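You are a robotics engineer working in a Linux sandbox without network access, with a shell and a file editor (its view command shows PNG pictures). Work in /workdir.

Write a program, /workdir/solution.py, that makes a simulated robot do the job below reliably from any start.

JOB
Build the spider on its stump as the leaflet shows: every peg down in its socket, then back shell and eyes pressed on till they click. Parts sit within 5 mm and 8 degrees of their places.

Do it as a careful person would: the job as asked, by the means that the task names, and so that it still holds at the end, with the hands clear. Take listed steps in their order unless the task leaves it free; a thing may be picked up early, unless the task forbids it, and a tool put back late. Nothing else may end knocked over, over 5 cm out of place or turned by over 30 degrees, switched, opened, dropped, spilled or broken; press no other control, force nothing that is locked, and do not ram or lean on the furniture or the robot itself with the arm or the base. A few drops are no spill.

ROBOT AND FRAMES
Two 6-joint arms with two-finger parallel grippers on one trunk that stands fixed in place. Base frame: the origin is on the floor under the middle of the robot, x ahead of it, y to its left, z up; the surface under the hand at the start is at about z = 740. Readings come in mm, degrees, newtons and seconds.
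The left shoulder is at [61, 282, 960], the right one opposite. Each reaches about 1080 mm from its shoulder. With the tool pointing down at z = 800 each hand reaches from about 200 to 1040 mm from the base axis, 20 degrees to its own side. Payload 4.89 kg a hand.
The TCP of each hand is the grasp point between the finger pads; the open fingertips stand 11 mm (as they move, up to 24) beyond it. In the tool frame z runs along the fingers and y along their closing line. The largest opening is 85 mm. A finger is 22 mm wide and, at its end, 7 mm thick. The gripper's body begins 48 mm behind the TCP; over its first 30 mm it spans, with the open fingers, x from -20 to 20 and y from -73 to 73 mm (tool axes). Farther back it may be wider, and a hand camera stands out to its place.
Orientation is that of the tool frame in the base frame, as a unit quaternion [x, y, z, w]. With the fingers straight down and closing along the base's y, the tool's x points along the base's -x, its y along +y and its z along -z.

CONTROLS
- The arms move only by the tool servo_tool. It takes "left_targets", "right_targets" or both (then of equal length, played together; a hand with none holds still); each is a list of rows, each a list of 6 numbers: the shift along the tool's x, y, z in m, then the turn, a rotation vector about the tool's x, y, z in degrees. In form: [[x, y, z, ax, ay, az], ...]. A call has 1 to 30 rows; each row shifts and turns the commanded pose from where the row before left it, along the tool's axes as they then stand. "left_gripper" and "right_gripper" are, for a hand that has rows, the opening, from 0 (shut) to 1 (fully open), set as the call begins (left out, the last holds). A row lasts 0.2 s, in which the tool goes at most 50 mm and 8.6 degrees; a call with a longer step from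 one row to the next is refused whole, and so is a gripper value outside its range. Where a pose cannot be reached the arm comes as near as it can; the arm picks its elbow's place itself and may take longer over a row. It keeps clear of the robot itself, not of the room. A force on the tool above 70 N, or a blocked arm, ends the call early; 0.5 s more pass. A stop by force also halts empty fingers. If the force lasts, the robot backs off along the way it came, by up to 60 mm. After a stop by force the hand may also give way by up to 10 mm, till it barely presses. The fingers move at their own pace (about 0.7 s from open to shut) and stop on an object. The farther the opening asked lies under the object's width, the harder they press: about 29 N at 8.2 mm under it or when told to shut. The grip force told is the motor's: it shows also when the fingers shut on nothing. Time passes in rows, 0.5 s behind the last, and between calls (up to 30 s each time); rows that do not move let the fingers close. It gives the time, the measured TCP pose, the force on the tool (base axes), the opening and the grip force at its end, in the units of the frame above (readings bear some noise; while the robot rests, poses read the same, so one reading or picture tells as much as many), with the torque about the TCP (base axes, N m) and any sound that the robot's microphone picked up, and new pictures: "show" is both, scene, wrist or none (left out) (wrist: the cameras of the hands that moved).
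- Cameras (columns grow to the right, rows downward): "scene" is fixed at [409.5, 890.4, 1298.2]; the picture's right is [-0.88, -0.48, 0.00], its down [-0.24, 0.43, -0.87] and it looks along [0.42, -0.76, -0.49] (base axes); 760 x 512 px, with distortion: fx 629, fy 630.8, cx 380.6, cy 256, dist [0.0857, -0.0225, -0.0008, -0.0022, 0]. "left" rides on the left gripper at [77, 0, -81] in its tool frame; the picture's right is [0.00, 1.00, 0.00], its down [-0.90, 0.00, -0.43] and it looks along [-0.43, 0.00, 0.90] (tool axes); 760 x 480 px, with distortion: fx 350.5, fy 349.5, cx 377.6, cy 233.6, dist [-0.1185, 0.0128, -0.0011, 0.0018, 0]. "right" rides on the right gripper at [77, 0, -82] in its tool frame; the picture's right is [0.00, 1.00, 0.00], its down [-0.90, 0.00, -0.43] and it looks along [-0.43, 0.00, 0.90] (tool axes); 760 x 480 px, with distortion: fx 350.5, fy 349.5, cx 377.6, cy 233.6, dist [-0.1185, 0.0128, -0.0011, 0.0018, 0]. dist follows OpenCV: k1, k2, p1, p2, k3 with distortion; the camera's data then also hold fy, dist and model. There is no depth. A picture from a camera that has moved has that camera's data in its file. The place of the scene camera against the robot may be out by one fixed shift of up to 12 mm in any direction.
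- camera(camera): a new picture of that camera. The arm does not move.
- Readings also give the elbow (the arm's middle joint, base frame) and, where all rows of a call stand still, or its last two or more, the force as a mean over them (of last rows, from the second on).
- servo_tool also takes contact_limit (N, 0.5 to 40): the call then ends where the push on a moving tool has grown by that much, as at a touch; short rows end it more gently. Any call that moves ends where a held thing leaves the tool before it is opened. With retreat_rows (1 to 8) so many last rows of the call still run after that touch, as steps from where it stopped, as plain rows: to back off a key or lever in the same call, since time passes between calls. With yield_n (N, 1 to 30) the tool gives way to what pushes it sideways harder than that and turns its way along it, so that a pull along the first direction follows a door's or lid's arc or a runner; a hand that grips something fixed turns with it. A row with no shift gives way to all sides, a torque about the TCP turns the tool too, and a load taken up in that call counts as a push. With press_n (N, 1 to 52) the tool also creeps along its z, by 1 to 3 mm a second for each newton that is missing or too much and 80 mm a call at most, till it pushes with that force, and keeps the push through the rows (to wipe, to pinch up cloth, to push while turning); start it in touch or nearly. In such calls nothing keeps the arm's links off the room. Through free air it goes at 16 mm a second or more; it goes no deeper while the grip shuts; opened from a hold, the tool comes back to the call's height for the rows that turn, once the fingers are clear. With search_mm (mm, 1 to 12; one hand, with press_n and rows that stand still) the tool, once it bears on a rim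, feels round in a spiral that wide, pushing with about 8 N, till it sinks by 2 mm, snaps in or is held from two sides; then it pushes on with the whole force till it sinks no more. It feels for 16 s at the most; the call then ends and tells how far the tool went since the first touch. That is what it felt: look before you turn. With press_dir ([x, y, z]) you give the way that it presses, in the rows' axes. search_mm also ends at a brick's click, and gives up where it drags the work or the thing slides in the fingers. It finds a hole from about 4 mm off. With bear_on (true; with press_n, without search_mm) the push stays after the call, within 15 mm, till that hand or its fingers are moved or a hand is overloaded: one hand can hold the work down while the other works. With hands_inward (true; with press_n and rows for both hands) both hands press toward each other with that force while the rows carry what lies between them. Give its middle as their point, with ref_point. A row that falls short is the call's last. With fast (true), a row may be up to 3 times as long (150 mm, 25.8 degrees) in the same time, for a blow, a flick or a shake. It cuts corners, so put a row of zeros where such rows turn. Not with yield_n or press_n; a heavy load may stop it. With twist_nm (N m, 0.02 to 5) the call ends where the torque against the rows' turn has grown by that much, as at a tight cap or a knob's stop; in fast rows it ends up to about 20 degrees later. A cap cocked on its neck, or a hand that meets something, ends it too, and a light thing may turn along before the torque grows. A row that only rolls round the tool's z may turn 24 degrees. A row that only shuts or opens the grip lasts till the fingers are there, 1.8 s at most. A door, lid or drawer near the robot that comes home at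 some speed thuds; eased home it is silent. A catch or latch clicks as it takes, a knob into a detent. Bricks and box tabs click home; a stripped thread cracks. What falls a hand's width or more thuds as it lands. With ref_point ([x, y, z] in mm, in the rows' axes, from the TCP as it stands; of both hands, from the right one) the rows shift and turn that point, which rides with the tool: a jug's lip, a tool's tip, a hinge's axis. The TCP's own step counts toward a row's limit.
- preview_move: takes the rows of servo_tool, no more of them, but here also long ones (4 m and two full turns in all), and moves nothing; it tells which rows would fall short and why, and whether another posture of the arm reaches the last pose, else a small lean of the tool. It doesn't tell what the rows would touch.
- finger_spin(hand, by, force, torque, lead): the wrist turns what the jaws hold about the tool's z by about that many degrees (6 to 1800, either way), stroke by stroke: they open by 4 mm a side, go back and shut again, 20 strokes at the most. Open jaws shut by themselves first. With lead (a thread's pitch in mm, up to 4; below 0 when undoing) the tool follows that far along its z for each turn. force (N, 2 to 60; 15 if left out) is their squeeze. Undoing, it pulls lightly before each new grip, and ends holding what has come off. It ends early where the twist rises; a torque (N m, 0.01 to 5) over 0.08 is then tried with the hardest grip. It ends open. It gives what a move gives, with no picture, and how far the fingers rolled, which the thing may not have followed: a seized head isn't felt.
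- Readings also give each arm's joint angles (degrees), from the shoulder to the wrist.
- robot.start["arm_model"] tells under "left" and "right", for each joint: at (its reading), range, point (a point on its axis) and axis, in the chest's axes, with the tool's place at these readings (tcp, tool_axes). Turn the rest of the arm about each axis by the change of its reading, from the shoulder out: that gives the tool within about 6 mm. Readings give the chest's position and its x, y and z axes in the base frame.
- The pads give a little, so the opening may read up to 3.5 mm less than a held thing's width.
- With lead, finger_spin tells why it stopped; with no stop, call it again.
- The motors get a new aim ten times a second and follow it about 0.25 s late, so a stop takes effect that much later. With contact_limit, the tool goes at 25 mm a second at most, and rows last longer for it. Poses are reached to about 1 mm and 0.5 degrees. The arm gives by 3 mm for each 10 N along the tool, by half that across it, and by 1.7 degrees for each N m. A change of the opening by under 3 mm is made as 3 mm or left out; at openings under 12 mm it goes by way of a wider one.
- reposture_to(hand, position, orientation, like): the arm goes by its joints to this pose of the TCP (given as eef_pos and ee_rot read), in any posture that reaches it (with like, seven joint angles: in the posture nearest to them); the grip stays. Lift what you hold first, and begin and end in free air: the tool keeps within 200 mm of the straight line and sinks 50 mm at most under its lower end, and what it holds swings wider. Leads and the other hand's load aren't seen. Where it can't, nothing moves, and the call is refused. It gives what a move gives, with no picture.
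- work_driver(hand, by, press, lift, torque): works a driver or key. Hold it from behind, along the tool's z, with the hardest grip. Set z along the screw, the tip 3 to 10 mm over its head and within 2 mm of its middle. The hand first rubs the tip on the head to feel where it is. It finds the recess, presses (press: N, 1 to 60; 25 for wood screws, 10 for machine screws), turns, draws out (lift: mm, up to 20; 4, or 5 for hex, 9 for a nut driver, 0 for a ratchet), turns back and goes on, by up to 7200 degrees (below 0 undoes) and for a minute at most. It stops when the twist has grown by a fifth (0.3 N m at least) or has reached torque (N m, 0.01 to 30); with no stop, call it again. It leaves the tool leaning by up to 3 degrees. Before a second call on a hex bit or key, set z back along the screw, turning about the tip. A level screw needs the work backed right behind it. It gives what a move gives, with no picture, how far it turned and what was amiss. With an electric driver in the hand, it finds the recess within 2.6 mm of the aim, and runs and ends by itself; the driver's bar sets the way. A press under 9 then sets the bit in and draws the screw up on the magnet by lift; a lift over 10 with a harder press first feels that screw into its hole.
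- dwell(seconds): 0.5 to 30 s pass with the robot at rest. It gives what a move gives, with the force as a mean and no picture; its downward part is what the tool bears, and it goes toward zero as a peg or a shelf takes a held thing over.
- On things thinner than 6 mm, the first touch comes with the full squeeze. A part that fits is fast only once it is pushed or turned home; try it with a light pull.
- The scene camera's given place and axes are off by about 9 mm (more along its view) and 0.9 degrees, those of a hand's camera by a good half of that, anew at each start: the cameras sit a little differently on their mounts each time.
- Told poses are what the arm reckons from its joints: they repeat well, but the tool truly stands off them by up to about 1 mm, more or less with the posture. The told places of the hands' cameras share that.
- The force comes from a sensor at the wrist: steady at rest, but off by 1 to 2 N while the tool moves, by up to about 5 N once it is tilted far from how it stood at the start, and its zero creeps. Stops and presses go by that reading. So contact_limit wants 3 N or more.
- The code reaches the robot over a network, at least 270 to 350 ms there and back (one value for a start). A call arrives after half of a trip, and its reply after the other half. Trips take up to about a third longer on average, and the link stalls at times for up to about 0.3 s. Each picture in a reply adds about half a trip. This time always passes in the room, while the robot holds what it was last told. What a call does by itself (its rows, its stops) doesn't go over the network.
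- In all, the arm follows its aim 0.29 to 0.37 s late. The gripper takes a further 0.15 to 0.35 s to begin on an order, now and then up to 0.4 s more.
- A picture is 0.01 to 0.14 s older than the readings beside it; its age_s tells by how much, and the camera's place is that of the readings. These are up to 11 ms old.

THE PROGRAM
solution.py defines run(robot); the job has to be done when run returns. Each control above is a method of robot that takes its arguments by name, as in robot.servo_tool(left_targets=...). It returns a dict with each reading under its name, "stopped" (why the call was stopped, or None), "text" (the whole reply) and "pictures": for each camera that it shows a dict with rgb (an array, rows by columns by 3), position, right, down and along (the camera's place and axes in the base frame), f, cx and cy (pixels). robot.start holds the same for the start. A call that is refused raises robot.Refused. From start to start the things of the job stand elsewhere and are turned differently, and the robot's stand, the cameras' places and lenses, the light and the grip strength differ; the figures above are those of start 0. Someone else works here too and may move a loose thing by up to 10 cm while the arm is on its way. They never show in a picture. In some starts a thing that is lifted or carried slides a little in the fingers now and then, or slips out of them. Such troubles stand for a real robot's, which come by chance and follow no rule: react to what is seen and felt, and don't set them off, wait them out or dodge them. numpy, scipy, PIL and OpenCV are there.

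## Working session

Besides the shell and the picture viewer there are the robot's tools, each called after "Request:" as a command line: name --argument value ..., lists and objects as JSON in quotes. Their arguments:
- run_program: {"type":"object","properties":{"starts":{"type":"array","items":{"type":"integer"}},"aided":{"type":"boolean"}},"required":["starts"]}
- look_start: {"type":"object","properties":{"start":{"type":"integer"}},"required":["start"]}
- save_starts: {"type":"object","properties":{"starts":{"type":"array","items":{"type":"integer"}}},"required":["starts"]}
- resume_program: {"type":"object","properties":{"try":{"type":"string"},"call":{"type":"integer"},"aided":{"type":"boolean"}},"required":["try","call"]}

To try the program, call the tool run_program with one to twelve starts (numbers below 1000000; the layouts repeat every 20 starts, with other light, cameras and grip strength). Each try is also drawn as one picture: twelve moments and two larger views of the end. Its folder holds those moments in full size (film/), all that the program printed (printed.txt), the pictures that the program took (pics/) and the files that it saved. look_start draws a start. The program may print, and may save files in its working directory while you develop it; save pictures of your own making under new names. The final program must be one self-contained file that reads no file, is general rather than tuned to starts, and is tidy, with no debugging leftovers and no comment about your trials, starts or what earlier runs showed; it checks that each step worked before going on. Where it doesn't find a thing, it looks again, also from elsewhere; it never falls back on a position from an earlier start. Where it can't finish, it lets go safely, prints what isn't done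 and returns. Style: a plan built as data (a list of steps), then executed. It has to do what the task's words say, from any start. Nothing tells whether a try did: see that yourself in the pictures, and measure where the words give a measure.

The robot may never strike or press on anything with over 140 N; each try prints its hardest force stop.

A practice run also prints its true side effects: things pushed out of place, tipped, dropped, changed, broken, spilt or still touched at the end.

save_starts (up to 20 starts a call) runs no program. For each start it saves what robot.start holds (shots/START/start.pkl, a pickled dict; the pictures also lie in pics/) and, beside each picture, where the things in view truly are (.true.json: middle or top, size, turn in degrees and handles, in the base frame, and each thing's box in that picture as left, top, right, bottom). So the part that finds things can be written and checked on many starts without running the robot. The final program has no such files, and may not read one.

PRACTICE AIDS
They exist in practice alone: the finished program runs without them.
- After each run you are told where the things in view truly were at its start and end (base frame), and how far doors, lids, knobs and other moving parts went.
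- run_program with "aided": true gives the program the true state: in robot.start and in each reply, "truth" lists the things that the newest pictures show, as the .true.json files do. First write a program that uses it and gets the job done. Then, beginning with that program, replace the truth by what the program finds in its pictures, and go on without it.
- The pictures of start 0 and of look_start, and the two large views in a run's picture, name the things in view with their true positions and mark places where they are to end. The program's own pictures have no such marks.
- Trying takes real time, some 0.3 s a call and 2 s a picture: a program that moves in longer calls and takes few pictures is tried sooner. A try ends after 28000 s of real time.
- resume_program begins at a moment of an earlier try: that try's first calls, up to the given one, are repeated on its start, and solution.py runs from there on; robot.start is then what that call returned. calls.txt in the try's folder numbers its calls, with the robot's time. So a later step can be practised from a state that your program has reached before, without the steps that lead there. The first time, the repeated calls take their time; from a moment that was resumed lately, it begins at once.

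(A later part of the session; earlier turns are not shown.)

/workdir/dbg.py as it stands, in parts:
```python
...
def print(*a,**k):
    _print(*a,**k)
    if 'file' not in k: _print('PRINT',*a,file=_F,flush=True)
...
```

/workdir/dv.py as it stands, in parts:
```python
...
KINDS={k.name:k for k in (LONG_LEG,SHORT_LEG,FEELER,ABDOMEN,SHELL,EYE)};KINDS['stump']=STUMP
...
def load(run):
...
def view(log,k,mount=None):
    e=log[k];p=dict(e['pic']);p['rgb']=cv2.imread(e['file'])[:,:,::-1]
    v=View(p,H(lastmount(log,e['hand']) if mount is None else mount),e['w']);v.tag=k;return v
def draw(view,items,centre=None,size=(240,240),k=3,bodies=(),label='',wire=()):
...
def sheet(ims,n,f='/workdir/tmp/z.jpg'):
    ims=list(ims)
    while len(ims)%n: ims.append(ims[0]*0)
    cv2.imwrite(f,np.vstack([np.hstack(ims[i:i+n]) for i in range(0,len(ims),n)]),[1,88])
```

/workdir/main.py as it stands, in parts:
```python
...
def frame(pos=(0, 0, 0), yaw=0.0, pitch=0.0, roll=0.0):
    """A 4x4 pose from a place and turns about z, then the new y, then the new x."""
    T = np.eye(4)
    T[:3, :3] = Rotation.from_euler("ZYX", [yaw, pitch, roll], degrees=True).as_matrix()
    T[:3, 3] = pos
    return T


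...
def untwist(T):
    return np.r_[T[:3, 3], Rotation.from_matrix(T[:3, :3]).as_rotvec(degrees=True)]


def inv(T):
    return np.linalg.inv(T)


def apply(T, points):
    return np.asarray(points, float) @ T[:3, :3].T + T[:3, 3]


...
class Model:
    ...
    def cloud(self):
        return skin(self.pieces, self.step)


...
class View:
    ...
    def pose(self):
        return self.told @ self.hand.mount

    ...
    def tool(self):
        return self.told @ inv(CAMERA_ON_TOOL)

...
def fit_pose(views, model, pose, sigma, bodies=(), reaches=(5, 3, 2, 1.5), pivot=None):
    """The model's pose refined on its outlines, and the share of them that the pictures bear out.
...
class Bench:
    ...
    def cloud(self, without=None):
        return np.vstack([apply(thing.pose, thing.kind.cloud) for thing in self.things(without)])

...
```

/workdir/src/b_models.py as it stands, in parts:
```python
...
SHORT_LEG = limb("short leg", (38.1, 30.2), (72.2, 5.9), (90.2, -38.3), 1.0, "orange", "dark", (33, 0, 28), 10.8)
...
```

Request:
run_program --starts '[30,33,35,36,20,21,22,23]' --aided false

```text
start 30: the program ran to its end; ended at 2075 s after 830 calls; force stops 0; side effects: none; picture: runs/015_start30/film.png
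truly, at the start (base frame, mm): long spider leg middle [832.0, 296.0, 783.0], turned 0.0 degrees; long spider leg middle [832.0, 386.0, 783.0], turned 0.0 degrees; long spider leg middle [832.0, -244.0, 783.0], turned 0.0 degrees; long spider leg middle [832.0, -334.0, 783.0], turned 0.0 degrees; short spider leg middle [823.0, 251.0, 779.0], turned 0.0 degrees; short spider leg middle [823.0, 341.0, 779.0], turned 0.0 degrees; short spider leg middle [823.0, -199.0, 779.0], turned 0.0 degrees; short spider leg middle [823.0, -289.0, 779.0], turned 0.0 degrees; spider feeler middle [803.0, 206.0, 775.0], turned 0.0 degrees; spider feeler middle [803.0, -154.0, 775.0], turned 0.0 degrees; spider abdomen middle [824.0, 456.0, 794.0], turned 0.0 degrees; back shell middle [649.0, -58.0, 755.0], turned -97.0 degrees; spider eye middle [716.0, 20.0, 748.0], turned 87.0 degrees; spider eye middle [903.0, -113.0, 748.0], turned 120.0 degrees
truly, at the end (base frame, mm): long spider leg middle [764.0, 81.0, 783.0], turned 138.0 degrees; long spider leg middle [886.0, 81.0, 783.0], turned 42.0 degrees; long spider leg middle [887.0, -29.0, 783.0], turned -42.0 degrees; long spider leg middle [764.0, -29.0, 783.0], turned -138.0 degrees; short spider leg middle [739.0, 432.0, 744.0], turned -101.0 degrees; short spider leg middle [823.0, 341.0, 779.0], turned 0.0 degrees; short spider leg middle [823.0, -199.0, 779.0], turned 0.0 degrees; short spider leg middle [823.0, -289.0, 779.0], turned 0.0 degrees; spider feeler middle [803.0, 206.0, 775.0], turned 0.0 degrees; spider feeler middle [803.0, -154.0, 775.0], turned 0.0 degrees; spider abdomen middle [891.0, 26.0, 792.0], turned 0.0 degrees; back shell middle [649.0, -58.0, 755.0], turned -97.0 degrees; spider eye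 middle [669.0, -229.0, 748.0], turned 87.0 degrees; spider eye middle [903.0, -113.0, 748.0], turned 120.0 degrees
Trying again: the long leg is not to be seen in the fingers.
Trying again: the short leg would not go into its socket.
Trying again: the short leg could not be taken.
Trying again: the short leg could not be taken.
Trying again: the short leg could not be taken.
Trying again: the short leg could not be taken.
Trying again: the short leg could not be taken.
Trying again: the short leg could not be taken.
Trying again: the short leg could not be taken.
Trying again: the short leg could not be taken.
Trying again: the short leg could not be taken.
Trying again: the short leg could not be taken.
Stopped: the tries are used up. Not done: fit the short legs; fit the feelers; check that every peg is down; press on the back shell; press on the eyes; check the whole spider

start 33: the program ran to its end; ended at 1086 s after 456 calls; force stops 0; side effects: none; picture: runs/015_start33/film.png
truly, at the start (base frame, mm): long spider leg middle [832.0, 246.0, 783.0], turned 0.0 degrees; long spider leg middle [832.0, 336.0, 783.0], turned 0.0 degrees; long spider leg middle [832.0, -294.0, 783.0], turned 0.0 degrees; long spider leg middle [832.0, -384.0, 783.0], turned 0.0 degrees; short spider leg middle [823.0, 201.0, 779.0], turned 0.0 degrees; short spider leg middle [823.0, 291.0, 779.0], turned 0.0 degrees; short spider leg middle [823.0, -249.0, 779.0], turned 0.0 degrees; short spider leg middle [823.0, -339.0, 779.0], turned 0.0 degrees; spider feeler middle [803.0, 156.0, 775.0], turned 0.0 degrees; spider feeler middle [803.0, -204.0, 775.0], turned 0.0 degrees; spider abdomen middle [824.0, 406.0, 794.0], turned 0.0 degrees;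 back shell middle [625.0, -419.0, 755.0], turned -135.0 degrees; spider eye middle [894.0, -422.0, 748.0], turned -38.0 degrees; spider eye middle [808.0, -475.0, 748.0], turned -104.0 degrees
truly, at the end (base frame, mm): long spider leg middle [886.0, 31.0, 783.0], turned 42.0 degrees; long spider leg middle [764.0, 31.0, 783.0], turned 138.0 degrees; long spider leg middle [764.0, -79.0, 783.0], turned -138.0 degrees; long spider leg middle [886.0, -79.0, 783.0], turned -42.0 degrees; short spider leg middle [805.0, 46.0, 779.0], turned 106.0 degrees; short spider leg middle [845.0, 46.0, 779.0], turned 74.0 degrees; short spider leg middle [804.0, -94.0, 779.0], turned -106.0 degrees; short spider leg middle [845.0, -95.0, 779.0], turned -74.0 degrees; spider feeler middle [730.0, -43.0, 775.0], turned -174.0 degrees; spider feeler middle [730.0, -5.0, 775.0], turned 174.0 degrees; spider abdomen middle [891.0, -24.0, 793.0], turned 0.0 degrees; back shell middle [825.0, -24.0, 804.0], turned -135.0 degrees; spider eye middle [779.0, -12.0, 807.0], turned 38.0 degrees; spider eye middle [779.0, -37.0, 807.0], turned 176.0 degrees
The spider is built.

start 35: the program ran to its end; ended at 991 s after 400 calls; force stops 0; side effects: none; picture: runs/015_start35/film.png
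truly, at the start (base frame, mm): long spider leg middle [832.0, 296.0, 783.0], turned 0.0 degrees; long spider leg middle [832.0, 386.0, 783.0], turned 0.0 degrees; long spider leg middle [832.0, -244.0, 783.0], turned 0.0 degrees; long spider leg middle [832.0, -334.0, 783.0], turned 0.0 degrees; short spider leg middle [823.0, 251.0, 779.0], turned 0.0 degrees; short spider leg middle [823.0, 341.0, 779.0], turned 0.0 degrees; short spider leg middle [823.0, -199.0, 779.0], turned 0.0 degrees; short spider leg middle [823.0, -289.0, 779.0], turned 0.0 degrees; spider feeler middle [803.0, 206.0, 775.0], turned 0.0 degrees; spider feeler middle [803.0, -154.0, 775.0], turned 0.0 degrees; spider abdomen middle [824.0, 456.0, 794.0], turned 0.0 degrees; back shell middle [678.0, -122.0, 755.0], turned -45.0 degrees; spider eye middle [601.0, -295.0, 748.0], turned -67.0 degrees; spider eye middle [1010.0, -257.0, 748.0], turned 10.0 degrees
truly, at the end (base frame, mm): long spider leg middle [886.0, 81.0, 783.0], turned 42.0 degrees; long spider leg middle [764.0, 81.0, 783.0], turned 138.0 degrees; long spider leg middle [764.0, -29.0, 783.0], turned -138.0 degrees; long spider leg middle [886.0, -29.0, 783.0], turned -42.0 degrees; short spider leg middle [805.0, 96.0, 779.0], turned 106.0 degrees; short spider leg middle [845.0, 97.0, 779.0], turned 74.0 degrees; short spider leg middle [805.0, -44.0, 779.0], turned -106.0 degrees; short spider leg middle [845.0, -44.0, 779.0], turned -74.0 degrees; spider feeler middle [730.0, 7.0, 775.0], turned -174.0 degrees; spider feeler middle [730.0, 45.0, 775.0], turned 174.0 degrees; spider abdomen middle [891.0, 26.0, 793.0], turned 0.0 degrees; back shell middle [825.0, 26.0, 804.0], turned -45.0 degrees; spider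 eye middle [779.0, 39.0, 807.0], turned 8.0 degrees; spider eye middle [779.0, 13.0, 807.0], turned 101.0 degrees
The spider is built.

start 36: the program ran to its end; ended at 911 s after 383 calls; force stops 0; side effects: none; picture: runs/015_start36/film.png
truly, at the start (base frame, mm): long spider leg middle [832.0, 346.0, 783.0], turned 0.0 degrees; long spider leg middle [832.0, 436.0, 783.0], turned 0.0 degrees; long spider leg middle [832.0, -194.0, 783.0], turned 0.0 degrees; long spider leg middle [832.0, -284.0, 783.0], turned 0.0 degrees; short spider leg middle [823.0, 301.0, 779.0], turned 0.0 degrees; short spider leg middle [823.0, 391.0, 779.0], turned 0.0 degrees; short spider leg middle [823.0, -149.0, 779.0], turned 0.0 degrees; short spider leg middle [823.0, -239.0, 779.0], turned 0.0 degrees; spider feeler middle [803.0, 256.0, 775.0], turned 0.0 degrees; spider feeler middle [803.0, -104.0, 775.0], turned 0.0 degrees; spider abdomen middle [824.0, 506.0, 794.0], turned 0.0 degrees; back shell middle [924.0, -420.0, 755.0], turned 115.0 degrees; spider eye middle [831.0, -418.0, 748.0], turned 85.0 degrees; spider eye middle [879.0, -86.0, 748.0], turned 140.0 degrees
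truly, at the end (base frame, mm): long spider leg middle [886.0, 21.0, 783.0], turned -42.0 degrees; long spider leg middle [886.0, 130.0, 783.0], turned 42.0 degrees; long spider leg middle [764.0, 21.0, 783.0], turned -138.0 degrees; long spider leg middle [764.0, 130.0, 783.0], turned 138.0 degrees; short spider leg middle [805.0, 146.0, 779.0], turned 106.0 degrees; short spider leg middle [845.0, 146.0, 779.0], turned 74.0 degrees; short spider leg middle [845.0, 5.0, 779.0], turned -74.0 degrees; short spider leg middle [805.0, 5.0, 779.0], turned -106.0 degrees; spider feeler middle [730.0, 56.0, 775.0], turned -174.0 degrees; spider feeler middle [730.0, 95.0, 775.0], turned 174.0 degrees; spider abdomen middle [891.0, 76.0, 792.0], turned 0.0 degrees; back shell middle [825.0, 76.0, 804.0], turned 116.0 degrees; spider eye middle [779.0, 63.0, 807.0], turned 9.0 degrees; spider eye middle [779.0, 88.0, 807.0], turned -128.0 degrees; shipping label middle [765.0, -758.0, 815.0], turned -90.0 degrees; clip box middle [658.0, -773.0, 754.0], turned -86.0 degrees
The spider is built.

start 20: the program ran to its end; ended at 1030 s after 446 calls; force stops 0; side effects: none; picture: runs/015_start20/film.png
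truly, at the start (base frame, mm): long spider leg middle [832.0, 396.0, 783.0], turned 0.0 degrees; long spider leg middle [832.0, 486.0, 783.0], turned 0.0 degrees; long spider leg middle [832.0, -144.0, 783.0], turned 0.0 degrees; long spider leg middle [832.0, -234.0, 783.0], turned 0.0 degrees; short spider leg middle [823.0, 351.0, 779.0], turned 0.0 degrees; short spider leg middle [823.0, 441.0, 779.0], turned 0.0 degrees; short spider leg middle [823.0, -99.0, 779.0], turned 0.0 degrees; short spider leg middle [823.0, -189.0, 779.0], turned 0.0 degrees; spider feeler middle [803.0, 306.0, 775.0], turned 0.0 degrees; spider feeler middle [803.0, -54.0, 775.0], turned 0.0 degrees; spider abdomen middle [824.0, 556.0, 794.0], turned 0.0 degrees; back shell middle [688.0, -291.0, 755.0], turned -36.0 degrees; spider eye middle [953.0, -306.0, 748.0], turned -24.0 degrees; spider eye middle [887.0, 5.0, 748.0], turned -48.0 degrees; shipping label middle [765.0, -708.0, 815.0], turned -90.0 degrees; label feeder middle [791.0, -708.0, 777.0], turned -90.0 degrees
truly, at the end (base frame, mm): long spider leg middle [764.0, 181.0, 783.0], turned 138.0 degrees; long spider leg middle [886.0, 180.0, 783.0], turned 42.0 degrees; long spider leg middle [886.0, 70.0, 783.0], turned -42.0 degrees; long spider leg middle [764.0, 71.0, 783.0], turned -138.0 degrees; short spider leg middle [845.0, 196.0, 779.0], turned 74.0 degrees; short spider leg middle [805.0, 196.0, 779.0], turned 106.0 degrees; short spider leg middle [845.0, 55.0, 779.0], turned -74.0 degrees; short spider leg middle [805.0, 55.0, 779.0], turned -106.0 degrees; spider feeler middle [730.0, 106.0, 775.0], turned -174.0 degrees; spider feeler middle [730.0, 145.0, 775.0], turned 174.0 degrees;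 spider abdomen middle [891.0, 126.0, 793.0], turned 0.0 degrees; back shell middle [825.0, 126.0, 804.0], turned -53.0 degrees; spider eye middle [779.0, 138.0, 807.0], turned 38.0 degrees; spider eye middle [779.0, 113.0, 807.0], turned -135.0 degrees; shipping label middle [765.0, -708.0, 815.0], turned -90.0 degrees; clip box middle [658.0, -723.0, 754.0], turned -86.0 degrees
Trying again: the right arm fell short of its goal.
The spider is built.

start 21: the program ran to its end; ended at 1128 s after 461 calls; force stops 0; side effects: none; picture: runs/015_start21/film.png
truly, at the start (base frame, mm): long spider leg middle [832.0, 296.0, 783.0], turned 0.0 degrees; long spider leg middle [832.0, 386.0, 783.0], turned 0.0 degrees; long spider leg middle [832.0, -244.0, 783.0], turned 0.0 degrees; long spider leg middle [832.0, -334.0, 783.0], turned 0.0 degrees; short spider leg middle [823.0, 251.0, 779.0], turned 0.0 degrees; short spider leg middle [823.0, 341.0, 779.0], turned 0.0 degrees; short spider leg middle [823.0, -199.0, 779.0], turned 0.0 degrees; short spider leg middle [823.0, -289.0, 779.0], turned 0.0 degrees; spider feeler middle [803.0, 206.0, 775.0], turned 0.0 degrees; spider feeler middle [803.0, -154.0, 775.0], turned 0.0 degrees; spider abdomen middle [824.0, 456.0, 794.0], turned 0.0 degrees; back shell middle [635.0, -386.0, 755.0], turned 32.0 degrees; spider eye middle [817.0, -424.0, 748.0], turned -104.0 degrees; spider eye middle [987.0, -342.0, 748.0], turned -24.0 degrees
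truly, at the end (base frame, mm): long spider leg middle [886.0, 81.0, 783.0], turned 42.0 degrees; long spider leg middle [764.0, 81.0, 783.0], turned 138.0 degrees; long spider leg middle [886.0, -30.0, 783.0], turned -42.0 degrees; long spider leg middle [764.0, -30.0, 783.0], turned -138.0 degrees; short spider leg middle [845.0, 96.0, 779.0], turned 74.0 degrees; short spider leg middle [805.0, 96.0, 779.0], turned 106.0 degrees; short spider leg middle [805.0, -45.0, 779.0], turned -106.0 degrees; short spider leg middle [845.0, -45.0, 779.0], turned -74.0 degrees; spider feeler middle [730.0, 6.0, 775.0], turned -174.0 degrees; spider feeler middle [730.0, 45.0, 775.0], turned 174.0 degrees; spider abdomen middle [891.0, 26.0, 793.0], turned 0.0 degrees; back shell middle [825.0, 26.0, 804.0], turned 31.0 degrees; spider eye middle [779.0, 38.0, 807.0], turned -30.0 degrees; spider eye middle [779.0, 13.0, 807.0], turned -100.0 degrees
The spider is built.

start 22: the program ran to its end; ended at 1028 s after 424 calls; force stops 0; side effects: none; picture: runs/015_start22/film.png
truly, at the start (base frame, mm): long spider leg middle [832.0, 196.0, 783.0], turned 0.0 degrees; long spider leg middle [832.0, 286.0, 783.0], turned 0.0 degrees; long spider leg middle [832.0, -344.0, 783.0], turned 0.0 degrees; long spider leg middle [832.0, -434.0, 783.0], turned 0.0 degrees; short spider leg middle [823.0, 151.0, 779.0], turned 0.0 degrees; short spider leg middle [823.0, 241.0, 779.0], turned 0.0 degrees; short spider leg middle [823.0, -299.0, 779.0], turned 0.0 degrees; short spider leg middle [823.0, -389.0, 779.0], turned 0.0 degrees; spider feeler middle [803.0, 106.0, 775.0], turned 0.0 degrees; spider feeler middle [803.0, -254.0, 775.0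], turned 0.0 degrees; spider abdomen middle [824.0, 356.0, 794.0], turned 0.0 degrees; back shell middle [1039.0, -476.0, 755.0], turned 176.0 degrees; spider eye middle [840.0, -474.0, 748.0], turned 84.0 degrees; spider eye middle [898.0, -208.0, 748.0], turned -85.0 degrees
truly, at the end (base frame, mm): long spider leg middle [764.0, -129.0, 783.0], turned -138.0 degrees; long spider leg middle [764.0, -19.0, 783.0], turned 138.0 degrees; long spider leg middle [886.0, -129.0, 783.0], turned -42.0 degrees; long spider leg middle [886.0, -19.0, 783.0], turned 42.0 degrees; short spider leg middle [805.0, -3.0, 779.0], turned 106.0 degrees; short spider leg middle [845.0, -4.0, 779.0], turned 74.0 degrees; short spider leg middle [845.0, -144.0, 779.0], turned -74.0 degrees; short spider leg middle [805.0, -144.0, 779.0], turned -106.0 degrees; spider feeler middle [730.0, -93.0, 775.0], turned -174.0 degrees; spider feeler middle [730.0, -54.0, 775.0], turned 174.0 degrees; spider abdomen middle [891.0, -74.0, 792.0], turned 0.0 degrees; back shell middle [825.0, -74.0, 804.0], turned 157.0 degrees; spider eye middle [779.0, -62.0, 807.0], turned -116.0 degrees; spider eye middle [779.0, -86.0, 807.0], turned -86.0 degrees
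Trying again: the back shell has slid in the fingers.
Trying again: the eye has slipped out of the fingers.
The spider is built.

start 23: the program ran to its end; ended at 2678 s after 954 calls; force stops 0; side effects: none; picture: runs/015_start23/film.png
truly, at the start (base frame, mm): long spider leg middle [832.0, 246.0, 783.0], turned 0.0 degrees; long spider leg middle [832.0, 336.0, 783.0], turned 0.0 degrees; long spider leg middle [832.0, -294.0, 783.0], turned 0.0 degrees; long spider leg middle [832.0, -384.0, 783.0], turned 0.0 degrees; short spider leg middle [823.0, 201.0, 779.0], turned 0.0 degrees; short spider leg middle [823.0, 291.0, 779.0], turned 0.0 degrees; short spider leg middle [823.0, -249.0, 779.0], turned 0.0 degrees; short spider leg middle [823.0, -339.0, 779.0], turned 0.0 degrees; spider feeler middle [803.0, 156.0, 775.0], turned 0.0 degrees; spider feeler middle [803.0, -204.0, 775.0], turned 0.0 degrees; spider abdomen middle [824.0, 406.0, 794.0], turned 0.0 degrees; back shell middle [607.0, -410.0, 755.0], turned -131.0 degrees; spider eye middle [681.0, -369.0, 748.0], turned -111.0 degrees; spider eye middle [871.0, -522.0, 748.0], turned 150.0 degrees
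truly, at the end (base frame, mm): long spider leg middle [763.0, 31.0, 783.0], turned 139.0 degrees; long spider leg middle [764.0, -79.0, 783.0], turned -138.0 degrees; long spider leg middle [886.0, 31.0, 783.0], turned 42.0 degrees; long spider leg middle [886.0, -79.0, 783.0], turned -42.0 degrees; short spider leg middle [805.0, 46.0, 779.0], turned 106.0 degrees; short spider leg middle [845.0, 46.0, 779.0], turned 74.0 degrees; short spider leg middle [805.0, -95.0, 779.0], turned -105.0 degrees; short spider leg middle [846.0, -94.0, 779.0], turned -73.0 degrees; spider feeler middle [730.0, -43.0, 775.0], turned -174.0 degrees; spider feeler middle [730.0, -4.0, 775.0], turned 174.0 degrees; spider abdomen middle [891.0, -24.0, 792.0], turned 0.0 degrees; back shell middle [825.0, -24.0, 806.0], turned 168.0 degrees; spider eye middle [681.0, -369.0, 748.0], turned -111.0 degrees; spider eye middle [871.0, -522.0, 748.0], turned 150.0 degrees
Trying again: the back shell has slipped out of the fingers.
Trying again: the back shell is not to be seen.
Trying again: the back shell is not to be seen.
Trying again: the back shell is not to be seen.
Trying again: the back shell is not to be seen.
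Trying again: the back shell is not to be seen.
Trying again: the back shell is not to be seen.
Trying again: the back shell is not to be seen.
Stopped: the tries are used up. Not done: press on the back shell; press on the eyes; check the whole spider
```

```bash
cd /workdir; python3 rep.py 015 | cut -c1-420 | awk '!seen[substr($0,1,40)]++' | head -90
```

```text
== 015_start20 t 1021.2 plain 18 snaps 3 
     CHOICE eye [885.87, 6.4, 748.16] tilt 0 cost 2.0 (left, 14.9, lean, 15, goal, [670.0, -130.0, 740.0], 0, ) 3 lo37:0.72(0.2,-0.1,-0.7)n5 lo38:0.74(0.0,0.0,-0.4)n6 lo39:0.72(-0.1,-0.1,-0.1)n0 EX41:0.97(-1,-0,-5,-0,2,-0) lo42:0.76(0.4,0.2,-1.0)n5 ba91:0.00(-0.0,0.0,-0.0)n0 
     PRINT Trying again: the right arm fell short of its goal. | The spider is built.
== 015_start21 t 1118.7 plain 13 snaps 3 ab27:0.58(-0.1,0.0,-0.1)n10 lo32:0.74(-0.1,-0.0,-0.5)n7 lo35:0.75(-0.1,-0.1,-0.2)n0 EX37:0.73(0,-0,-1,0,1,0) lo43:0.68(0.2,0.1,-0.7)n5 lo44:0.72(0.2,0.1,-0.5)n5 lo45:0.70(0.1,0.0,-0.2)n0 EX47:0.98(-0,0,-1,0,2,0) lo48:0.78(0.3,0.1,-0.7)n5 sh69:0.84(-0.2,0.3,0.1)n4 sh75:0.74(0.3,0.4,0.4)n4 sh81:0.76(-0.2,0.2,0.2)n4 ba101:0.51(-0.1,-0.1,0.4)n1 ba102:0.53(-0.1,-0.1,0.2)n2 | The sp
== 015_start22 t 1018.8 plain 15 snaps 3 ba87:0.92(-0.4,-2.4,-0.2)n0 
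     PRINT Trying again: the back shell has slid in the fingers. ey92:0.00(0.0,-0.0,0.0)n0 
     PRINT Trying again: the eye has slipped out of the fingers. 
     SPOT eye [834.79, -422.97, 760.0] 300 0.95 ([1032.1, -559.0, 747.6], 88) 
     SPOT eye [1033.21, -558.64, 747.61] 190 0.89 ([1032.2, -558.6, 747.9], 89) 
     CHOICE eye [1032.21, -558.64, 747.45] tilt 90 cost 6.98 (right, 14.9, lean, 60, goal, [670.0, -330.0, 743.0], 22, ) 3 | The spider is built.
== 015_start23 t 2673.2 plain 11 snaps 0 fe72:0.75(-0.5,-0.5,0.8)n3 fe73:0.69(-0.0,-0.0,0.1)n3 fe74:0.74(-0.0,-0.0,0.1)n0 EX76:0.60(1,0,-7,-1,-1,1) fe77:0.40(0.0,0.0,0.0)n10 fe79:0.40(0.0,0.0,0.0)n0 EX81:0.65(0,-1,-0,1,0,-1) fe82:0.53(0.0,0.0,0.0)n7 fe83:0.53(0.0,0.1,0.2)n0 EX85:0.64(0,-0,-0,-0,-0,-0) fe86:0.45(0.0,0.0,0.0)n10 fe88:0.50(0.0,0.0,0.0)n0 EX90:0.66(0,0,0,-0,0,0) fe91:0.48(0.0,-0.0,-0.0)n7 fe92:0.44(0.0,-
     SPOT back shell [839.9, -24.36, 760.0] 300 0.27 ([828.6, -32.1, 813.0], 31) 
     SPOT back shell [839.9, -244.36, 760.0] 300 0.41 ([823.4, -23.8, 811.3], 9) 
     SPOT back shell [825.17, -23.41, 800.03] 190 0.18 ([768.1, -24.6, 759.0], 127) 
     SPOT back shell [839.9, 195.64, 760.0] 300 0.79 ([824.4, -22.3, 810.3], 1) 
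     SPOT back shell [824.49, -22.34, 798.84] 190 0.14 ([764.0, -38.2, 759.2], 109) 
     SPOT back shell [659.9, -24.36, 760.0] 300 0.34 ([845.4, -36.0, 789.5], 89) 
     SPOT back shell [836.01, -29.4, 789.36] 190 0.05 ([762.2, -30.0, 796.7], 43) 
     SPOT back shell [839.9, -464.36, 760.0] 300 0.0 False 
     SPOT back shell [839.9, 415.64, 760.0] 300 0.0 False 
     SPOT back shell [823.95, -23.5, 800.04] 190 0.15 ([770.0, -25.5, 761.1], 103) 
     SPOT back shell [824.53, -22.28, 799.06] 190 0.16 ([759.0, -24.0, 761.9], 126) 
     SPOT back shell [824.55, -23.16, 799.17] 190 0.18 ([767.2, -21.3, 755.6], 128) 
     SPOT back shell [824.39, -23.84, 799.59] 190 0.18 ([768.6, -24.8, 770.8], 72) 
     SPOT back shell [823.96, -23.63, 799.93] 190 0.17 ([768.4, -16.8, 760.9], 125) 
     SPOT back shell [824.58, -22.23, 798.88] 190 0.2 ([768.4, -23.9, 762.9], 127) 
     SPOT back shell [826.59, -23.0, 796.82] 190 0.15 ([768.7, -24.8, 760.7], 129) 
     SPOT back shell [823.97, -23.87, 799.96] 190 0.13 ([765.5, -24.4, 753.9], 132) 
     SPOT back shell [824.59, -22.35, 799.03] 190 0.11 ([763.5, -24.8, 753.7], 129) 
     SPOT back shell [825.97, -23.12, 801.1] 190 0.14 ([763.5, -24.4, 753.4], 130) 
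     SPOT back shell [823.68, -24.0, 800.1] 190 0.17 ([763.6, -23.6, 758.8], 119) 
     SPOT back shell [824.32, -22.09, 799.22] 190 0.12 ([770.5, -20.4, 759.9], 104) 
     SPOT back shell [833.9, -25.44, 788.07] 190 0.08 ([769.4, -26.4, 767.2], 84) 
     SPOT back shell [824.09, -23.54, 799.81] 190 0.14 ([770.2, -25.7, 761.5], 102) 
     SPOT back shell [824.62, -22.28, 798.9] 190 0.11 ([763.2, -14.7, 764.3], 89) 
     SPOT back shell [826.21, -23.29, 801.14] 190 0.14 ([763.6, -24.2, 753.4], 130) 
     SPOT back shell [823.97, -23.59, 799.89] 190 0.11 ([770.2, -25.0, 762.0], 117) 
     SPOT back shell [824.88, -22.58, 798.67] 190 0.13 ([761.6, -16.6, 764.0], 95) 
     SPOT back shell [832.24, -25.87, 789.87] 190 0.14 ([755.5, -26.1, 760.1], 100) 
     PRINT Stopped: the tries are used up. Not done: press on the back shell; press on the eyes; check the whole spider | Stopped: the tries are used up.
== 015_start30 t 2061.6 plain 6 snaps 0 
     CHOICE eye [715.81, 19.83, 748.0] tilt 0 cost 1.23 (right, 14.9, lean, 0, goal, [670.0, -230.0, 740.0], 0, ) 2 lo34:0.78(0.2,0.1,-0.1)n4 lo45:0.74(0.5,0.3,0.5)n5 lo51:0.42(0.0,0.0,-0.0)n0 EX53:0.34(0,-0,0,-0,-0,-0) 
     PRINT Trying again: the long leg is not to be seen in the fingers. 
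     SPOT long leg [660.2, -306.73, 760.0] 300 0.94 ([666.8, -309.7, 795.6], 14) 
     SPOT long leg [678.79, -313.23, 777.05] 190 0.92 ([666.6, -309.6, 795.3], 15) sh69:0.82(0.2,0.2,0.3)n4 sh70:0.83(-0.9,-0.7,2.4)n0 EX72:0.77(2,-0,-7,-0,-1,0) sh73:0.59(0.2,0.3,-2.5)n10 sh75:0.56(0.0,0.1,0.5)n0 EX77:0.81(-0,-0,-0,-0,2,-0) sh78:0.53(0.2,0.3,-2.5)n10 sh82:0.56(-0.3,-0.2,2.2)n0 EX84:0.77(0,-0,0,-1,3,0) sh85:0.55(0.4,0.3,1.1)n8 sh86:0.61(0.2,0.3,1.5)n6 sh87:0.70(0.3,0.3,0.8)n6 sh88:0.70(0.1,0.2,0.3)n0
     PRINT Trying again: the short leg would not go into its socket. 
     SPOT short leg [665.91, 288.94, 760.0] 300 0.92 ([680.2, 253.1, 746.1], 89) 
     SPOT short leg [685.74, 272.11, 745.6] 190 0.9 ([679.9, 253.2, 746.4], 88) 
     CHOICE short leg [679.86, 253.22, 746.45] tilt 88 cost 11.62 (left, 18.5, lean, 90, goal, [579.0, 4.0, 931.0], 46, pass) 2 
     CHOICE short leg [679.79, 253.09, 746.57] tilt 88 cost 11.62 (left, 18.5, lean, 90, goal, [579.0, 4.0, 931.0], 46, pass) 1 
     CHOICE short leg [680.25, 260.42, 746.53] tilt 88 cost 11.62 (left, 18.5, lean, 90, goal, [579.0, 4.0, 931.0], 46, pass) 1 
     CHOICE short leg [680.17, 260.24, 746.53] tilt 88 cost 11.61 (left, 18.5, lean, 90, goal, [579.0, 4.0, 931.0], 46, pass) 1 
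     CHOICE short leg [680.45, 269.29, 746.57] tilt 88 cost 11.62 (left, 18.5, lean, 90, goal, [579.0, 4.0, 931.0], 46, pass) 1 
     PRINT Trying again: the short leg could not be taken. 
     CHOICE short leg [680.62, 268.85, 746.55] tilt 88 cost 11.62 (left, 18.5, lean, 90, goal, [579.0, 4.0, 931.0], 46, pass) 1 
     SPOT short leg [680.62, 268.85, 760.0] 300 0.89 ([680.7, 278.7, 746.2], 88) 
     SPOT short leg [688.25, 297.01, 745.51] 190 0.89 ([680.6, 278.7, 746.2], 89) 
     CHOICE short leg [680.57, 278.71, 746.24] tilt 89 cost 11.6 (left, 18.5, lean, 90, goal, [579.0, 4.0, 931.0], 46, pass) 1 
     CHOICE short leg [680.5, 278.61, 746.27] tilt 89 cost 11.59 (left, 18.5, lean, 90, goal, [579.0, 4.0, 931.0], 46, pass) 1 
     CHOICE short leg [680.05, 286.55, 746.45] tilt 88 cost 11.62 (left, 18.5, lean, 90, goal, [579.0, 4.0, 931.0], 46, pass) 1 
     CHOICE short leg [680.07, 286.17, 746.35] tilt 88 cost 11.62 (left, 18.5, lean, 90, goal, [579.0, 4.0, 931.0], 46, pass) 1 
     SPOT short leg [680.07, 286.17, 760.0] 300 0.89 ([682.5, 297.9, 746.1], 89) 
     SPOT short leg [691.11, 315.71, 745.6] 190 0.9 ([682.1, 298.0, 746.2], 88) 
     CHOICE short leg [682.14, 297.95, 746.19] tilt 88 cost 11.75 (left, 18.5, lean, 90, goal, [579.0, 4.0, 931.0], 46, pass) 1 
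     CHOICE short leg [682.42, 297.6, 746.18] tilt 88 cost 11.74 (left, 18.5, lean, 90, goal, [579.0, 4.0, 931.0], 46, pass) 1 
     SPOT short leg [682.42, 297.6, 760.0] 300 0.89 ([685.4, 310.5, 746.0], 89) 
     SPOT short leg [693.77, 328.45, 745.48] 190 0.89 ([684.8, 310.5, 746.5], 89) 
     CHOICE short leg [684.83, 310.49, 746.54] tilt 89 cost 11.53 (left, 18.5, lean, 90, goal, [579.0, 4.0, 931.0], 46, pass) 1 
     CHOICE short leg [684.69, 310.27, 746.52] tilt 89 cost 11.53 (left, 18.5, lean, 90, goal, [579.0, 4.0, 931.0], 46, pass) 1 
     SPOT short leg [684.69, 310.27, 760.0] 300 0.89 ([686.5, 321.9, 746.1], 89) 
     SPOT short leg [695.77, 339.37, 745.54] 190 0.89 ([686.2, 321.8, 746.3], 88) 
     CHOICE short leg [686.21, 321.76, 746.3] tilt 88 cost 11.67 (left, 18.5, lean, 90, goal, [579.0, 4.0, 931.0], 46, pass) 1 
     CHOICE short leg [686.17, 322.0, 746.33] tilt 88 cost 11.67 (left, 18.5, lean, 90, goal, [579.0, 4.0, 931.0], 46, pass) 1 
     SPOT short leg [686.17, 322.0, 760.0] 300 0.89 ([687.6, 334.2, 746.1], 88) 
     SPOT short leg [698.41, 350.75, 745.37] 190 0.9 ([687.4, 334.3, 746.3], 88) 
     CHOICE short leg [687.44, 334.31, 746.33] tilt 88 cost 11.73 (left, 18.5, lean, 90, goal, [579.0, 4.0, 931.0], 46, pass) 1 
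     CHOICE short leg [687.56, 334.2, 746.25] tilt 88 cost 11.71 (left, 18.5, lean, 90, goal, [579.0, 4.0, 931.0], 46, pass) 1 
     SPOT short leg [687.56, 334.2, 760.0] 300 0.87 ([690.0, 344.9, 745.8], 89) 
     SPOT short leg [701.33, 361.15, 745.26] 190 0.89 ([689.5, 344.8, 746.4], 88) 
     CHOICE short leg [689.55, 344.82, 746.36] tilt 88 cost 11.65 (left, 18.5, lean, 90, goal, [579.0, 4.0, 931.0], 46, pass) 1 
     CHOICE short leg [689.23, 344.68, 746.39] tilt 88 cost 11.65 (left, 18.5, lean, 90, goal, [579.0, 4.0, 931.0], 46, pass) 1 
     SPOT short leg [689.23, 344.68, 760.0] 300 0.88 ([689.5, 354.9, 746.0], 89) 
     SPOT short leg [701.45, 370.67, 745.37] 190 0.88 ([689.3, 354.9, 746.7], 89) 
     CHOICE short leg [689.28, 354.87, 746.65] tilt 89 cost 11.54 (left, 18.5, lean, 90, goal, [579.0, 4.0, 931.0], 46, pass) 1 
     CHOICE short leg [688.78, 354.69, 746.61] tilt 89 cost 11.53 (left, 18.5, lean, 90, goal, [579.0, 4.0, 931.0], 46, pass) 1 
     CHOICE short leg [683.98, 366.29, 746.57] tilt 89 cost 11.55 (left, 18.5, lean, 90, goal, [579.0, 4.0, 931.0], 46, pass) 1 
     CHOICE short leg [683.9, 366.39, 746.62] tilt 88 cost 11.56 (left, 18.5, lean, 90, goal, [579.0, 4.0, 931.0], 46, pass) 1 
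     CHOICE short leg [680.88, 378.34, 746.46] tilt 89 cost 11.57 (left, 18.5, lean, 90, goal, [579.0, 4.0, 931.0], 46, pass) 1 
     CHOICE short leg [680.44, 378.45, 746.48] tilt 89 cost 11.57 (left, 18.5, lean, 90, goal, [579.0, 4.0, 931.0], 46, pass) 1 
     CHOICE short leg [679.13, 388.9, 746.55] tilt 89 cost 11.59 (left, 18.5, lean, 90, goal, [579.0, 4.0, 931.0], 46, pass) 1 
```

```bash
cd /workdir; cat > sv.py <<'E'
from dv import *
import sys
# sv.py run kind k1 k2 ... : draws the best fit of that kind in each picture
log=load(sys.argv[1]);K=KINDS[sys.argv[2]];ims=[]
for k in map(int,sys.argv[3:]):
    e=log[k];v=view(log,k);fs=[f for f in e['fits'] if f[0]==K.name];f=max(fs,key=lambda f:f[3]) if fs else None
    P=f[2] if f else None
    if f and 'examine' in f[4] and e['part'] is None:
        pf=[x for x in e['fits'] if x[0]=='pads'][0]
        if pf[3]>.5: P=pf[2]@inv(pf[1])@P
    side=f and 'examine' in f[4] and e['part'] is None
    ims.append(draw(v,[(K,P)] if f else [],apply(P,K.cloud.mean(0) if side else K.hold*.4) if f else None,(225,225),2,label=f"{k} {e['who'][:22]} {f[3] if f else 0:.2f}"))
sheet(ims,4)
E
grep -n "^\[" runs/015_start30/dev.txt | sed -n '52,54p;70,84p' | cut -c1-110; python3 sv.py 015_start30 "long leg" 51 52 53; cp tmp/z.jpg tmp/z1.jpg; python3 sv.py 015_start30 "short leg" 69 70 71 72 73 74 75 78; python3 -c "
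import cv2,numpy as np
cv2.imwrite('tmp/z.jpg',np.vstack([cv2.imread('tmp/z1.jpg'),cv2.imread('tmp/z.jpg')]))"
```

```text
177:[51] call 181 sight<place_peg right 443.4 [785.3, -10.6, 860.9] w 10.8
181:[52] call 184 examine<inspect right 456.9 [589.6, -2.2, 952.8] w 10.8
182:[53] call 185 examine<inspect left 458.3 [591.4, 16.1, 1058.8] w 85.2
234:[69] call 240 sight<place_peg left 611.5 [834.6, 71.2, 853.8] w 10.8
242:[70] call 247 sight<place_peg left 625.3 [835.4, 69.2, 853.2] w 10.8
246:[71] call 250 examine<inspect left 637.4 [591.7, -4.8, 955.2] w 10.8
247:[72] call 251 examine<inspect right 638.7 [589.1, -19.8, 1059.8] w 85.2
254:[73] call 255 sight<place_peg left 651.5 [834.1, 75.2, 858.4] w 10.8
268:[74] call 265 probe<place_peg left 669.3 [841.7, 86.3, 824.1] w 10.8
272:[75] call 268 sight<place_peg left 675.4 [836.5, 68.4, 861.1] w 10.8
276:[76] call 271 examine<inspect left 686.4 [590.6, -0.1, 960.4] w 10.8
277:[77] call 272 examine<inspect right 687.8 [589.4, -19.8, 1060.9] w 85.2
284:[78] call 276 sight<place_peg left 700.6 [834.8, 74.8, 858.9] w 10.8
298:[79] call 286 probe<place_peg left 718.2 [842.1, 86.0, 824.0] w 10.8
302:[80] call 289 sight<place_peg left 724.4 [836.6, 68.3, 860.8] w 10.8
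316:[81] call 299 probe<place_peg left 742.2 [842.7, 88.1, 822.3] w 10.8
320:[82] call 302 sight<place_peg left 748.3 [836.5, 67.7, 860.3] w 10.8
324:[83] call 305 examine<inspect left 759.4 [590.9, -1.8, 959.2] w 10.8
```

View /workdir/tmp/z.jpg

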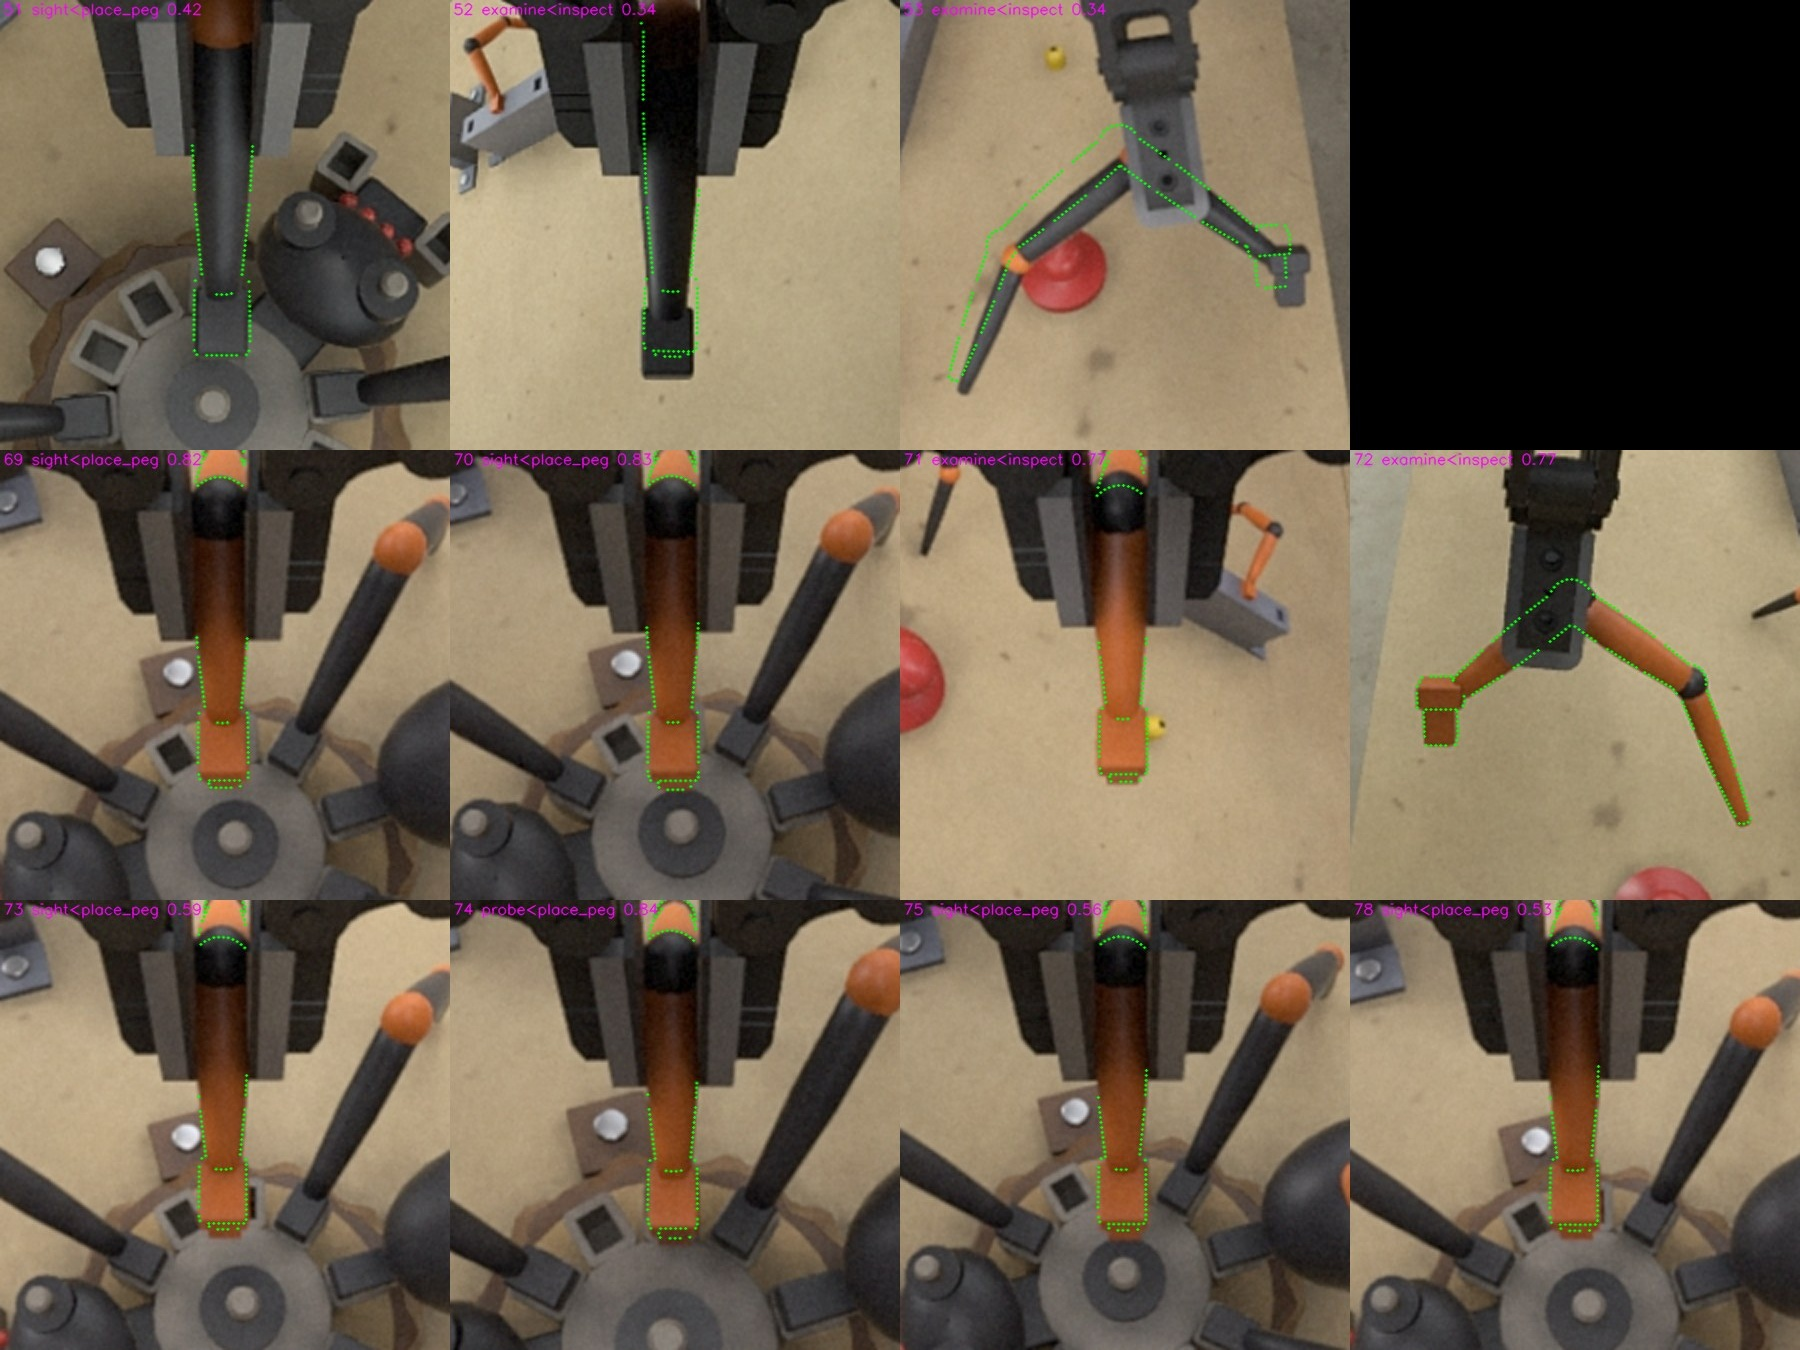

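```bash
cd /workdir; cat > t35.py <<'E'
from dv import *
log=load('015_start30');K=SHORT_LEG;ims=[]
for k in (71,73,78):
    e=log[k];v=view(log,k);P=v.tool@inv(log[73 if k==71 else k]['grasp']);c=frame(K.hold)
    for R in ((5,),(5,3,2,1.5),(3,2,1.5),(1.5,)):
        f=fit_pose([v],K,P,(0.5, 0.3, 0.5, 0.5, 1.5, 0.5),(),R,K.hold);print(k,R,untwist(inv(P@c)@f.pose@c),round(f.support,2))
    ims.append(draw(v,[(K,P)],apply(P,(5,0,5)),(70,70),8,label=str(k)))
sheet(ims,3)
print([ (f[0],f[3],f[4]) for f in log[73]['fits']])
E
python3 t35.py; sed -n '177,190p;254,271p' runs/015_start30/dev.txt | cut -c1-160
```

```text
71 (5,) [ 0.54  0.34  0.5   0.34 -1.96  0.13] 0.66
71 (5, 3, 2, 1.5) [ 0.52  0.28  0.33  0.26 -2.27 -0.07] 0.68
71 (3, 2, 1.5) [-0.06  0.2   0.    0.19  0.57 -0.2 ] 0.57
71 (1.5,) [-0.06  0.19  0.01  0.18  0.57 -0.2 ] 0.57
73 (5,) [-0.36  0.45  0.56  0.37 -2.5   0.15] 0.6
73 (5, 3, 2, 1.5) [ 0.25  0.35  0.33  0.33 -2.46 -0.22] 0.59
73 (3, 2, 1.5) [-0.03  0.26  0.08  0.25  0.94 -0.28] 0.57
73 (1.5,) [-0.1   0.25  0.04  0.22  0.82 -0.27] 0.56
78 (5,) [-0.47  0.01  0.52  0.08 -2.57  0.34] 0.56
78 (5, 3, 2, 1.5) [ 0.22  0.06  0.29  0.08 -2.5   0.13] 0.53
78 (3, 2, 1.5) [-0.13 -0.04 -0.04 -0.05  0.67  0.07] 0.52
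78 (1.5,) [-0.11 -0.03 -0.02 -0.04  0.73  0.06] 0.51
[('short leg', np.float64(0.5904761904761905), 'sight<place_peg'), ('stump', np.float64(0.9123711340206185), 'sight<place_peg')]
[51] call 181 sight<place_peg right 443.4 [785.3, -10.6, 860.9] w 10.8
   fit sight<place_peg long leg [51] d [-0.81, -0.69, 0.58, -0.31, 0.96, 0.44] s 0.42 at [814.8, 16.8, 824.5]
   fit sight<place_peg stump [51] d [0.07, -0.04, -0.02, 0.0, -0.0, 0.0] s 0.85 at [825.5, 24.6, 782.8]
   HELD sight long leg 51 [0.0, -0.0, 0.0, -0.0, -0.0, -0.0] 0.42
[52] call 184 examine<inspect right 456.9 [589.6, -2.2, 952.8] w 10.8
[53] call 185 examine<inspect left 458.3 [591.4, 16.1, 1058.8] w 85.2
   fit examine<inspect pads [53] d [1.27, -0.49, -3.14, -0.0, 0.0, -0.0] s 0.82 at [588.8, -4.9, 954.8]
   fit examine<inspect long leg [52, 53] d [-0.38, 0.01, -4.02, 0.02, -0.78, 0.01] s 0.27 at [549.7, 27.0, 924.2]
   fit examine<inspect long leg [52, 53] d [-0.78, -0.05, -1.19, 0.11, 1.58, 0.17] s 0.3 at [546.2, 22.3, 930.2]
   fit examine<inspect long leg [52, 53] d [0.34, -0.12, 0.14, 0.08, 2.06, 0.26] s 0.34 at [554.4, 26.5, 922.9]
   fit examine<inspect long leg [52, 53] d [-0.22, -0.1, 0.54, 0.08, 1.37, 0.23] s 0.34 at [554.5, 26.4, 922.7]
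   HELD examine long leg 53 [0.0, -0.0, 0.0, -0.0, -0.0, -0.0] 0.34
PRINT Trying again: the long leg is not to be seen in the fingers.
   ! call 189 471.6 set_down<empty_hands ['stopped in row 10 (right hand): the force on the tool changed by as much as'] [660.2, -306.9, 816.4] [0.1, -0.1, -0.4
[73] call 255 sight<place_peg left 651.5 [834.1, 75.2, 858.4] w 10.8
   fit sight<place_peg short leg [73] d [1.48, 0.64, -1.06, 0.33, -2.46, -0.22] s 0.59 at [825.2, 46.1, 819.3]
   fit sight<place_peg stump [73] d [0.02, -0.09, -0.02, -0.0, -0.0, 0.02] s 0.91 at [824.0, 26.4, 782.6]
   HELD sight short leg 73 [0.25, 0.35, 0.33, 0.33, -2.46, -0.22] 0.59
      probe<place_peg [839.5, 93.7, 831.5] [1.5, -0.2, 0.5] 10.8
      probe<place_peg [841.7, 85.9, 834.2] [1.3, 0.0, 0.3] 10.8
      probe<place_peg [841.7, 86.0, 834.2] [1.2, 0.1, -0.1] 10.8
      probe<place_peg [841.6, 86.3, 831.2] [1.6, 0.9, 0.1] 10.8
      probe<place_peg [841.5, 86.5, 830.0] [1.5, 0.4, -0.1] 10.8
      probe<place_peg [841.6, 86.3, 829.1] [1.7, 0.2, 0.0] 10.8
      probe<place_peg [841.6, 86.4, 827.1] [1.5, 0.0, -0.2] 10.8
      probe<place_peg [841.5, 86.3, 825.1] [1.7, 0.1, 0.7] 10.8
      probe<place_peg [842.1, 86.5, 824.5] [1.2, 0.7, 4.6] 10.8
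      probe<place_peg [842.1, 86.4, 824.4] [1.3, 0.3, 4.3] 10.8
[74] call 265 probe<place_peg left 669.3 [841.7, 86.3, 824.1] w 10.8
   fit seated<probe short leg [74] d [0.99, -0.0, 1.51, 0.18, -1.78, 0.17] s 0.65 at [832.6, 56.2, 784.1]
   fit seated<probe short leg [74] d [-0.63, -0.35, 2.15, -0.06, -0.87, 0.33] s 0.81 at [832.5, 54.7, 790.8]
   fit seated<probe short leg [74] d [-0.83, -0.42, -2.09, -0.44, -3.35, 0.32] s 0.84 at [832.4, 54.1, 792.1]
```

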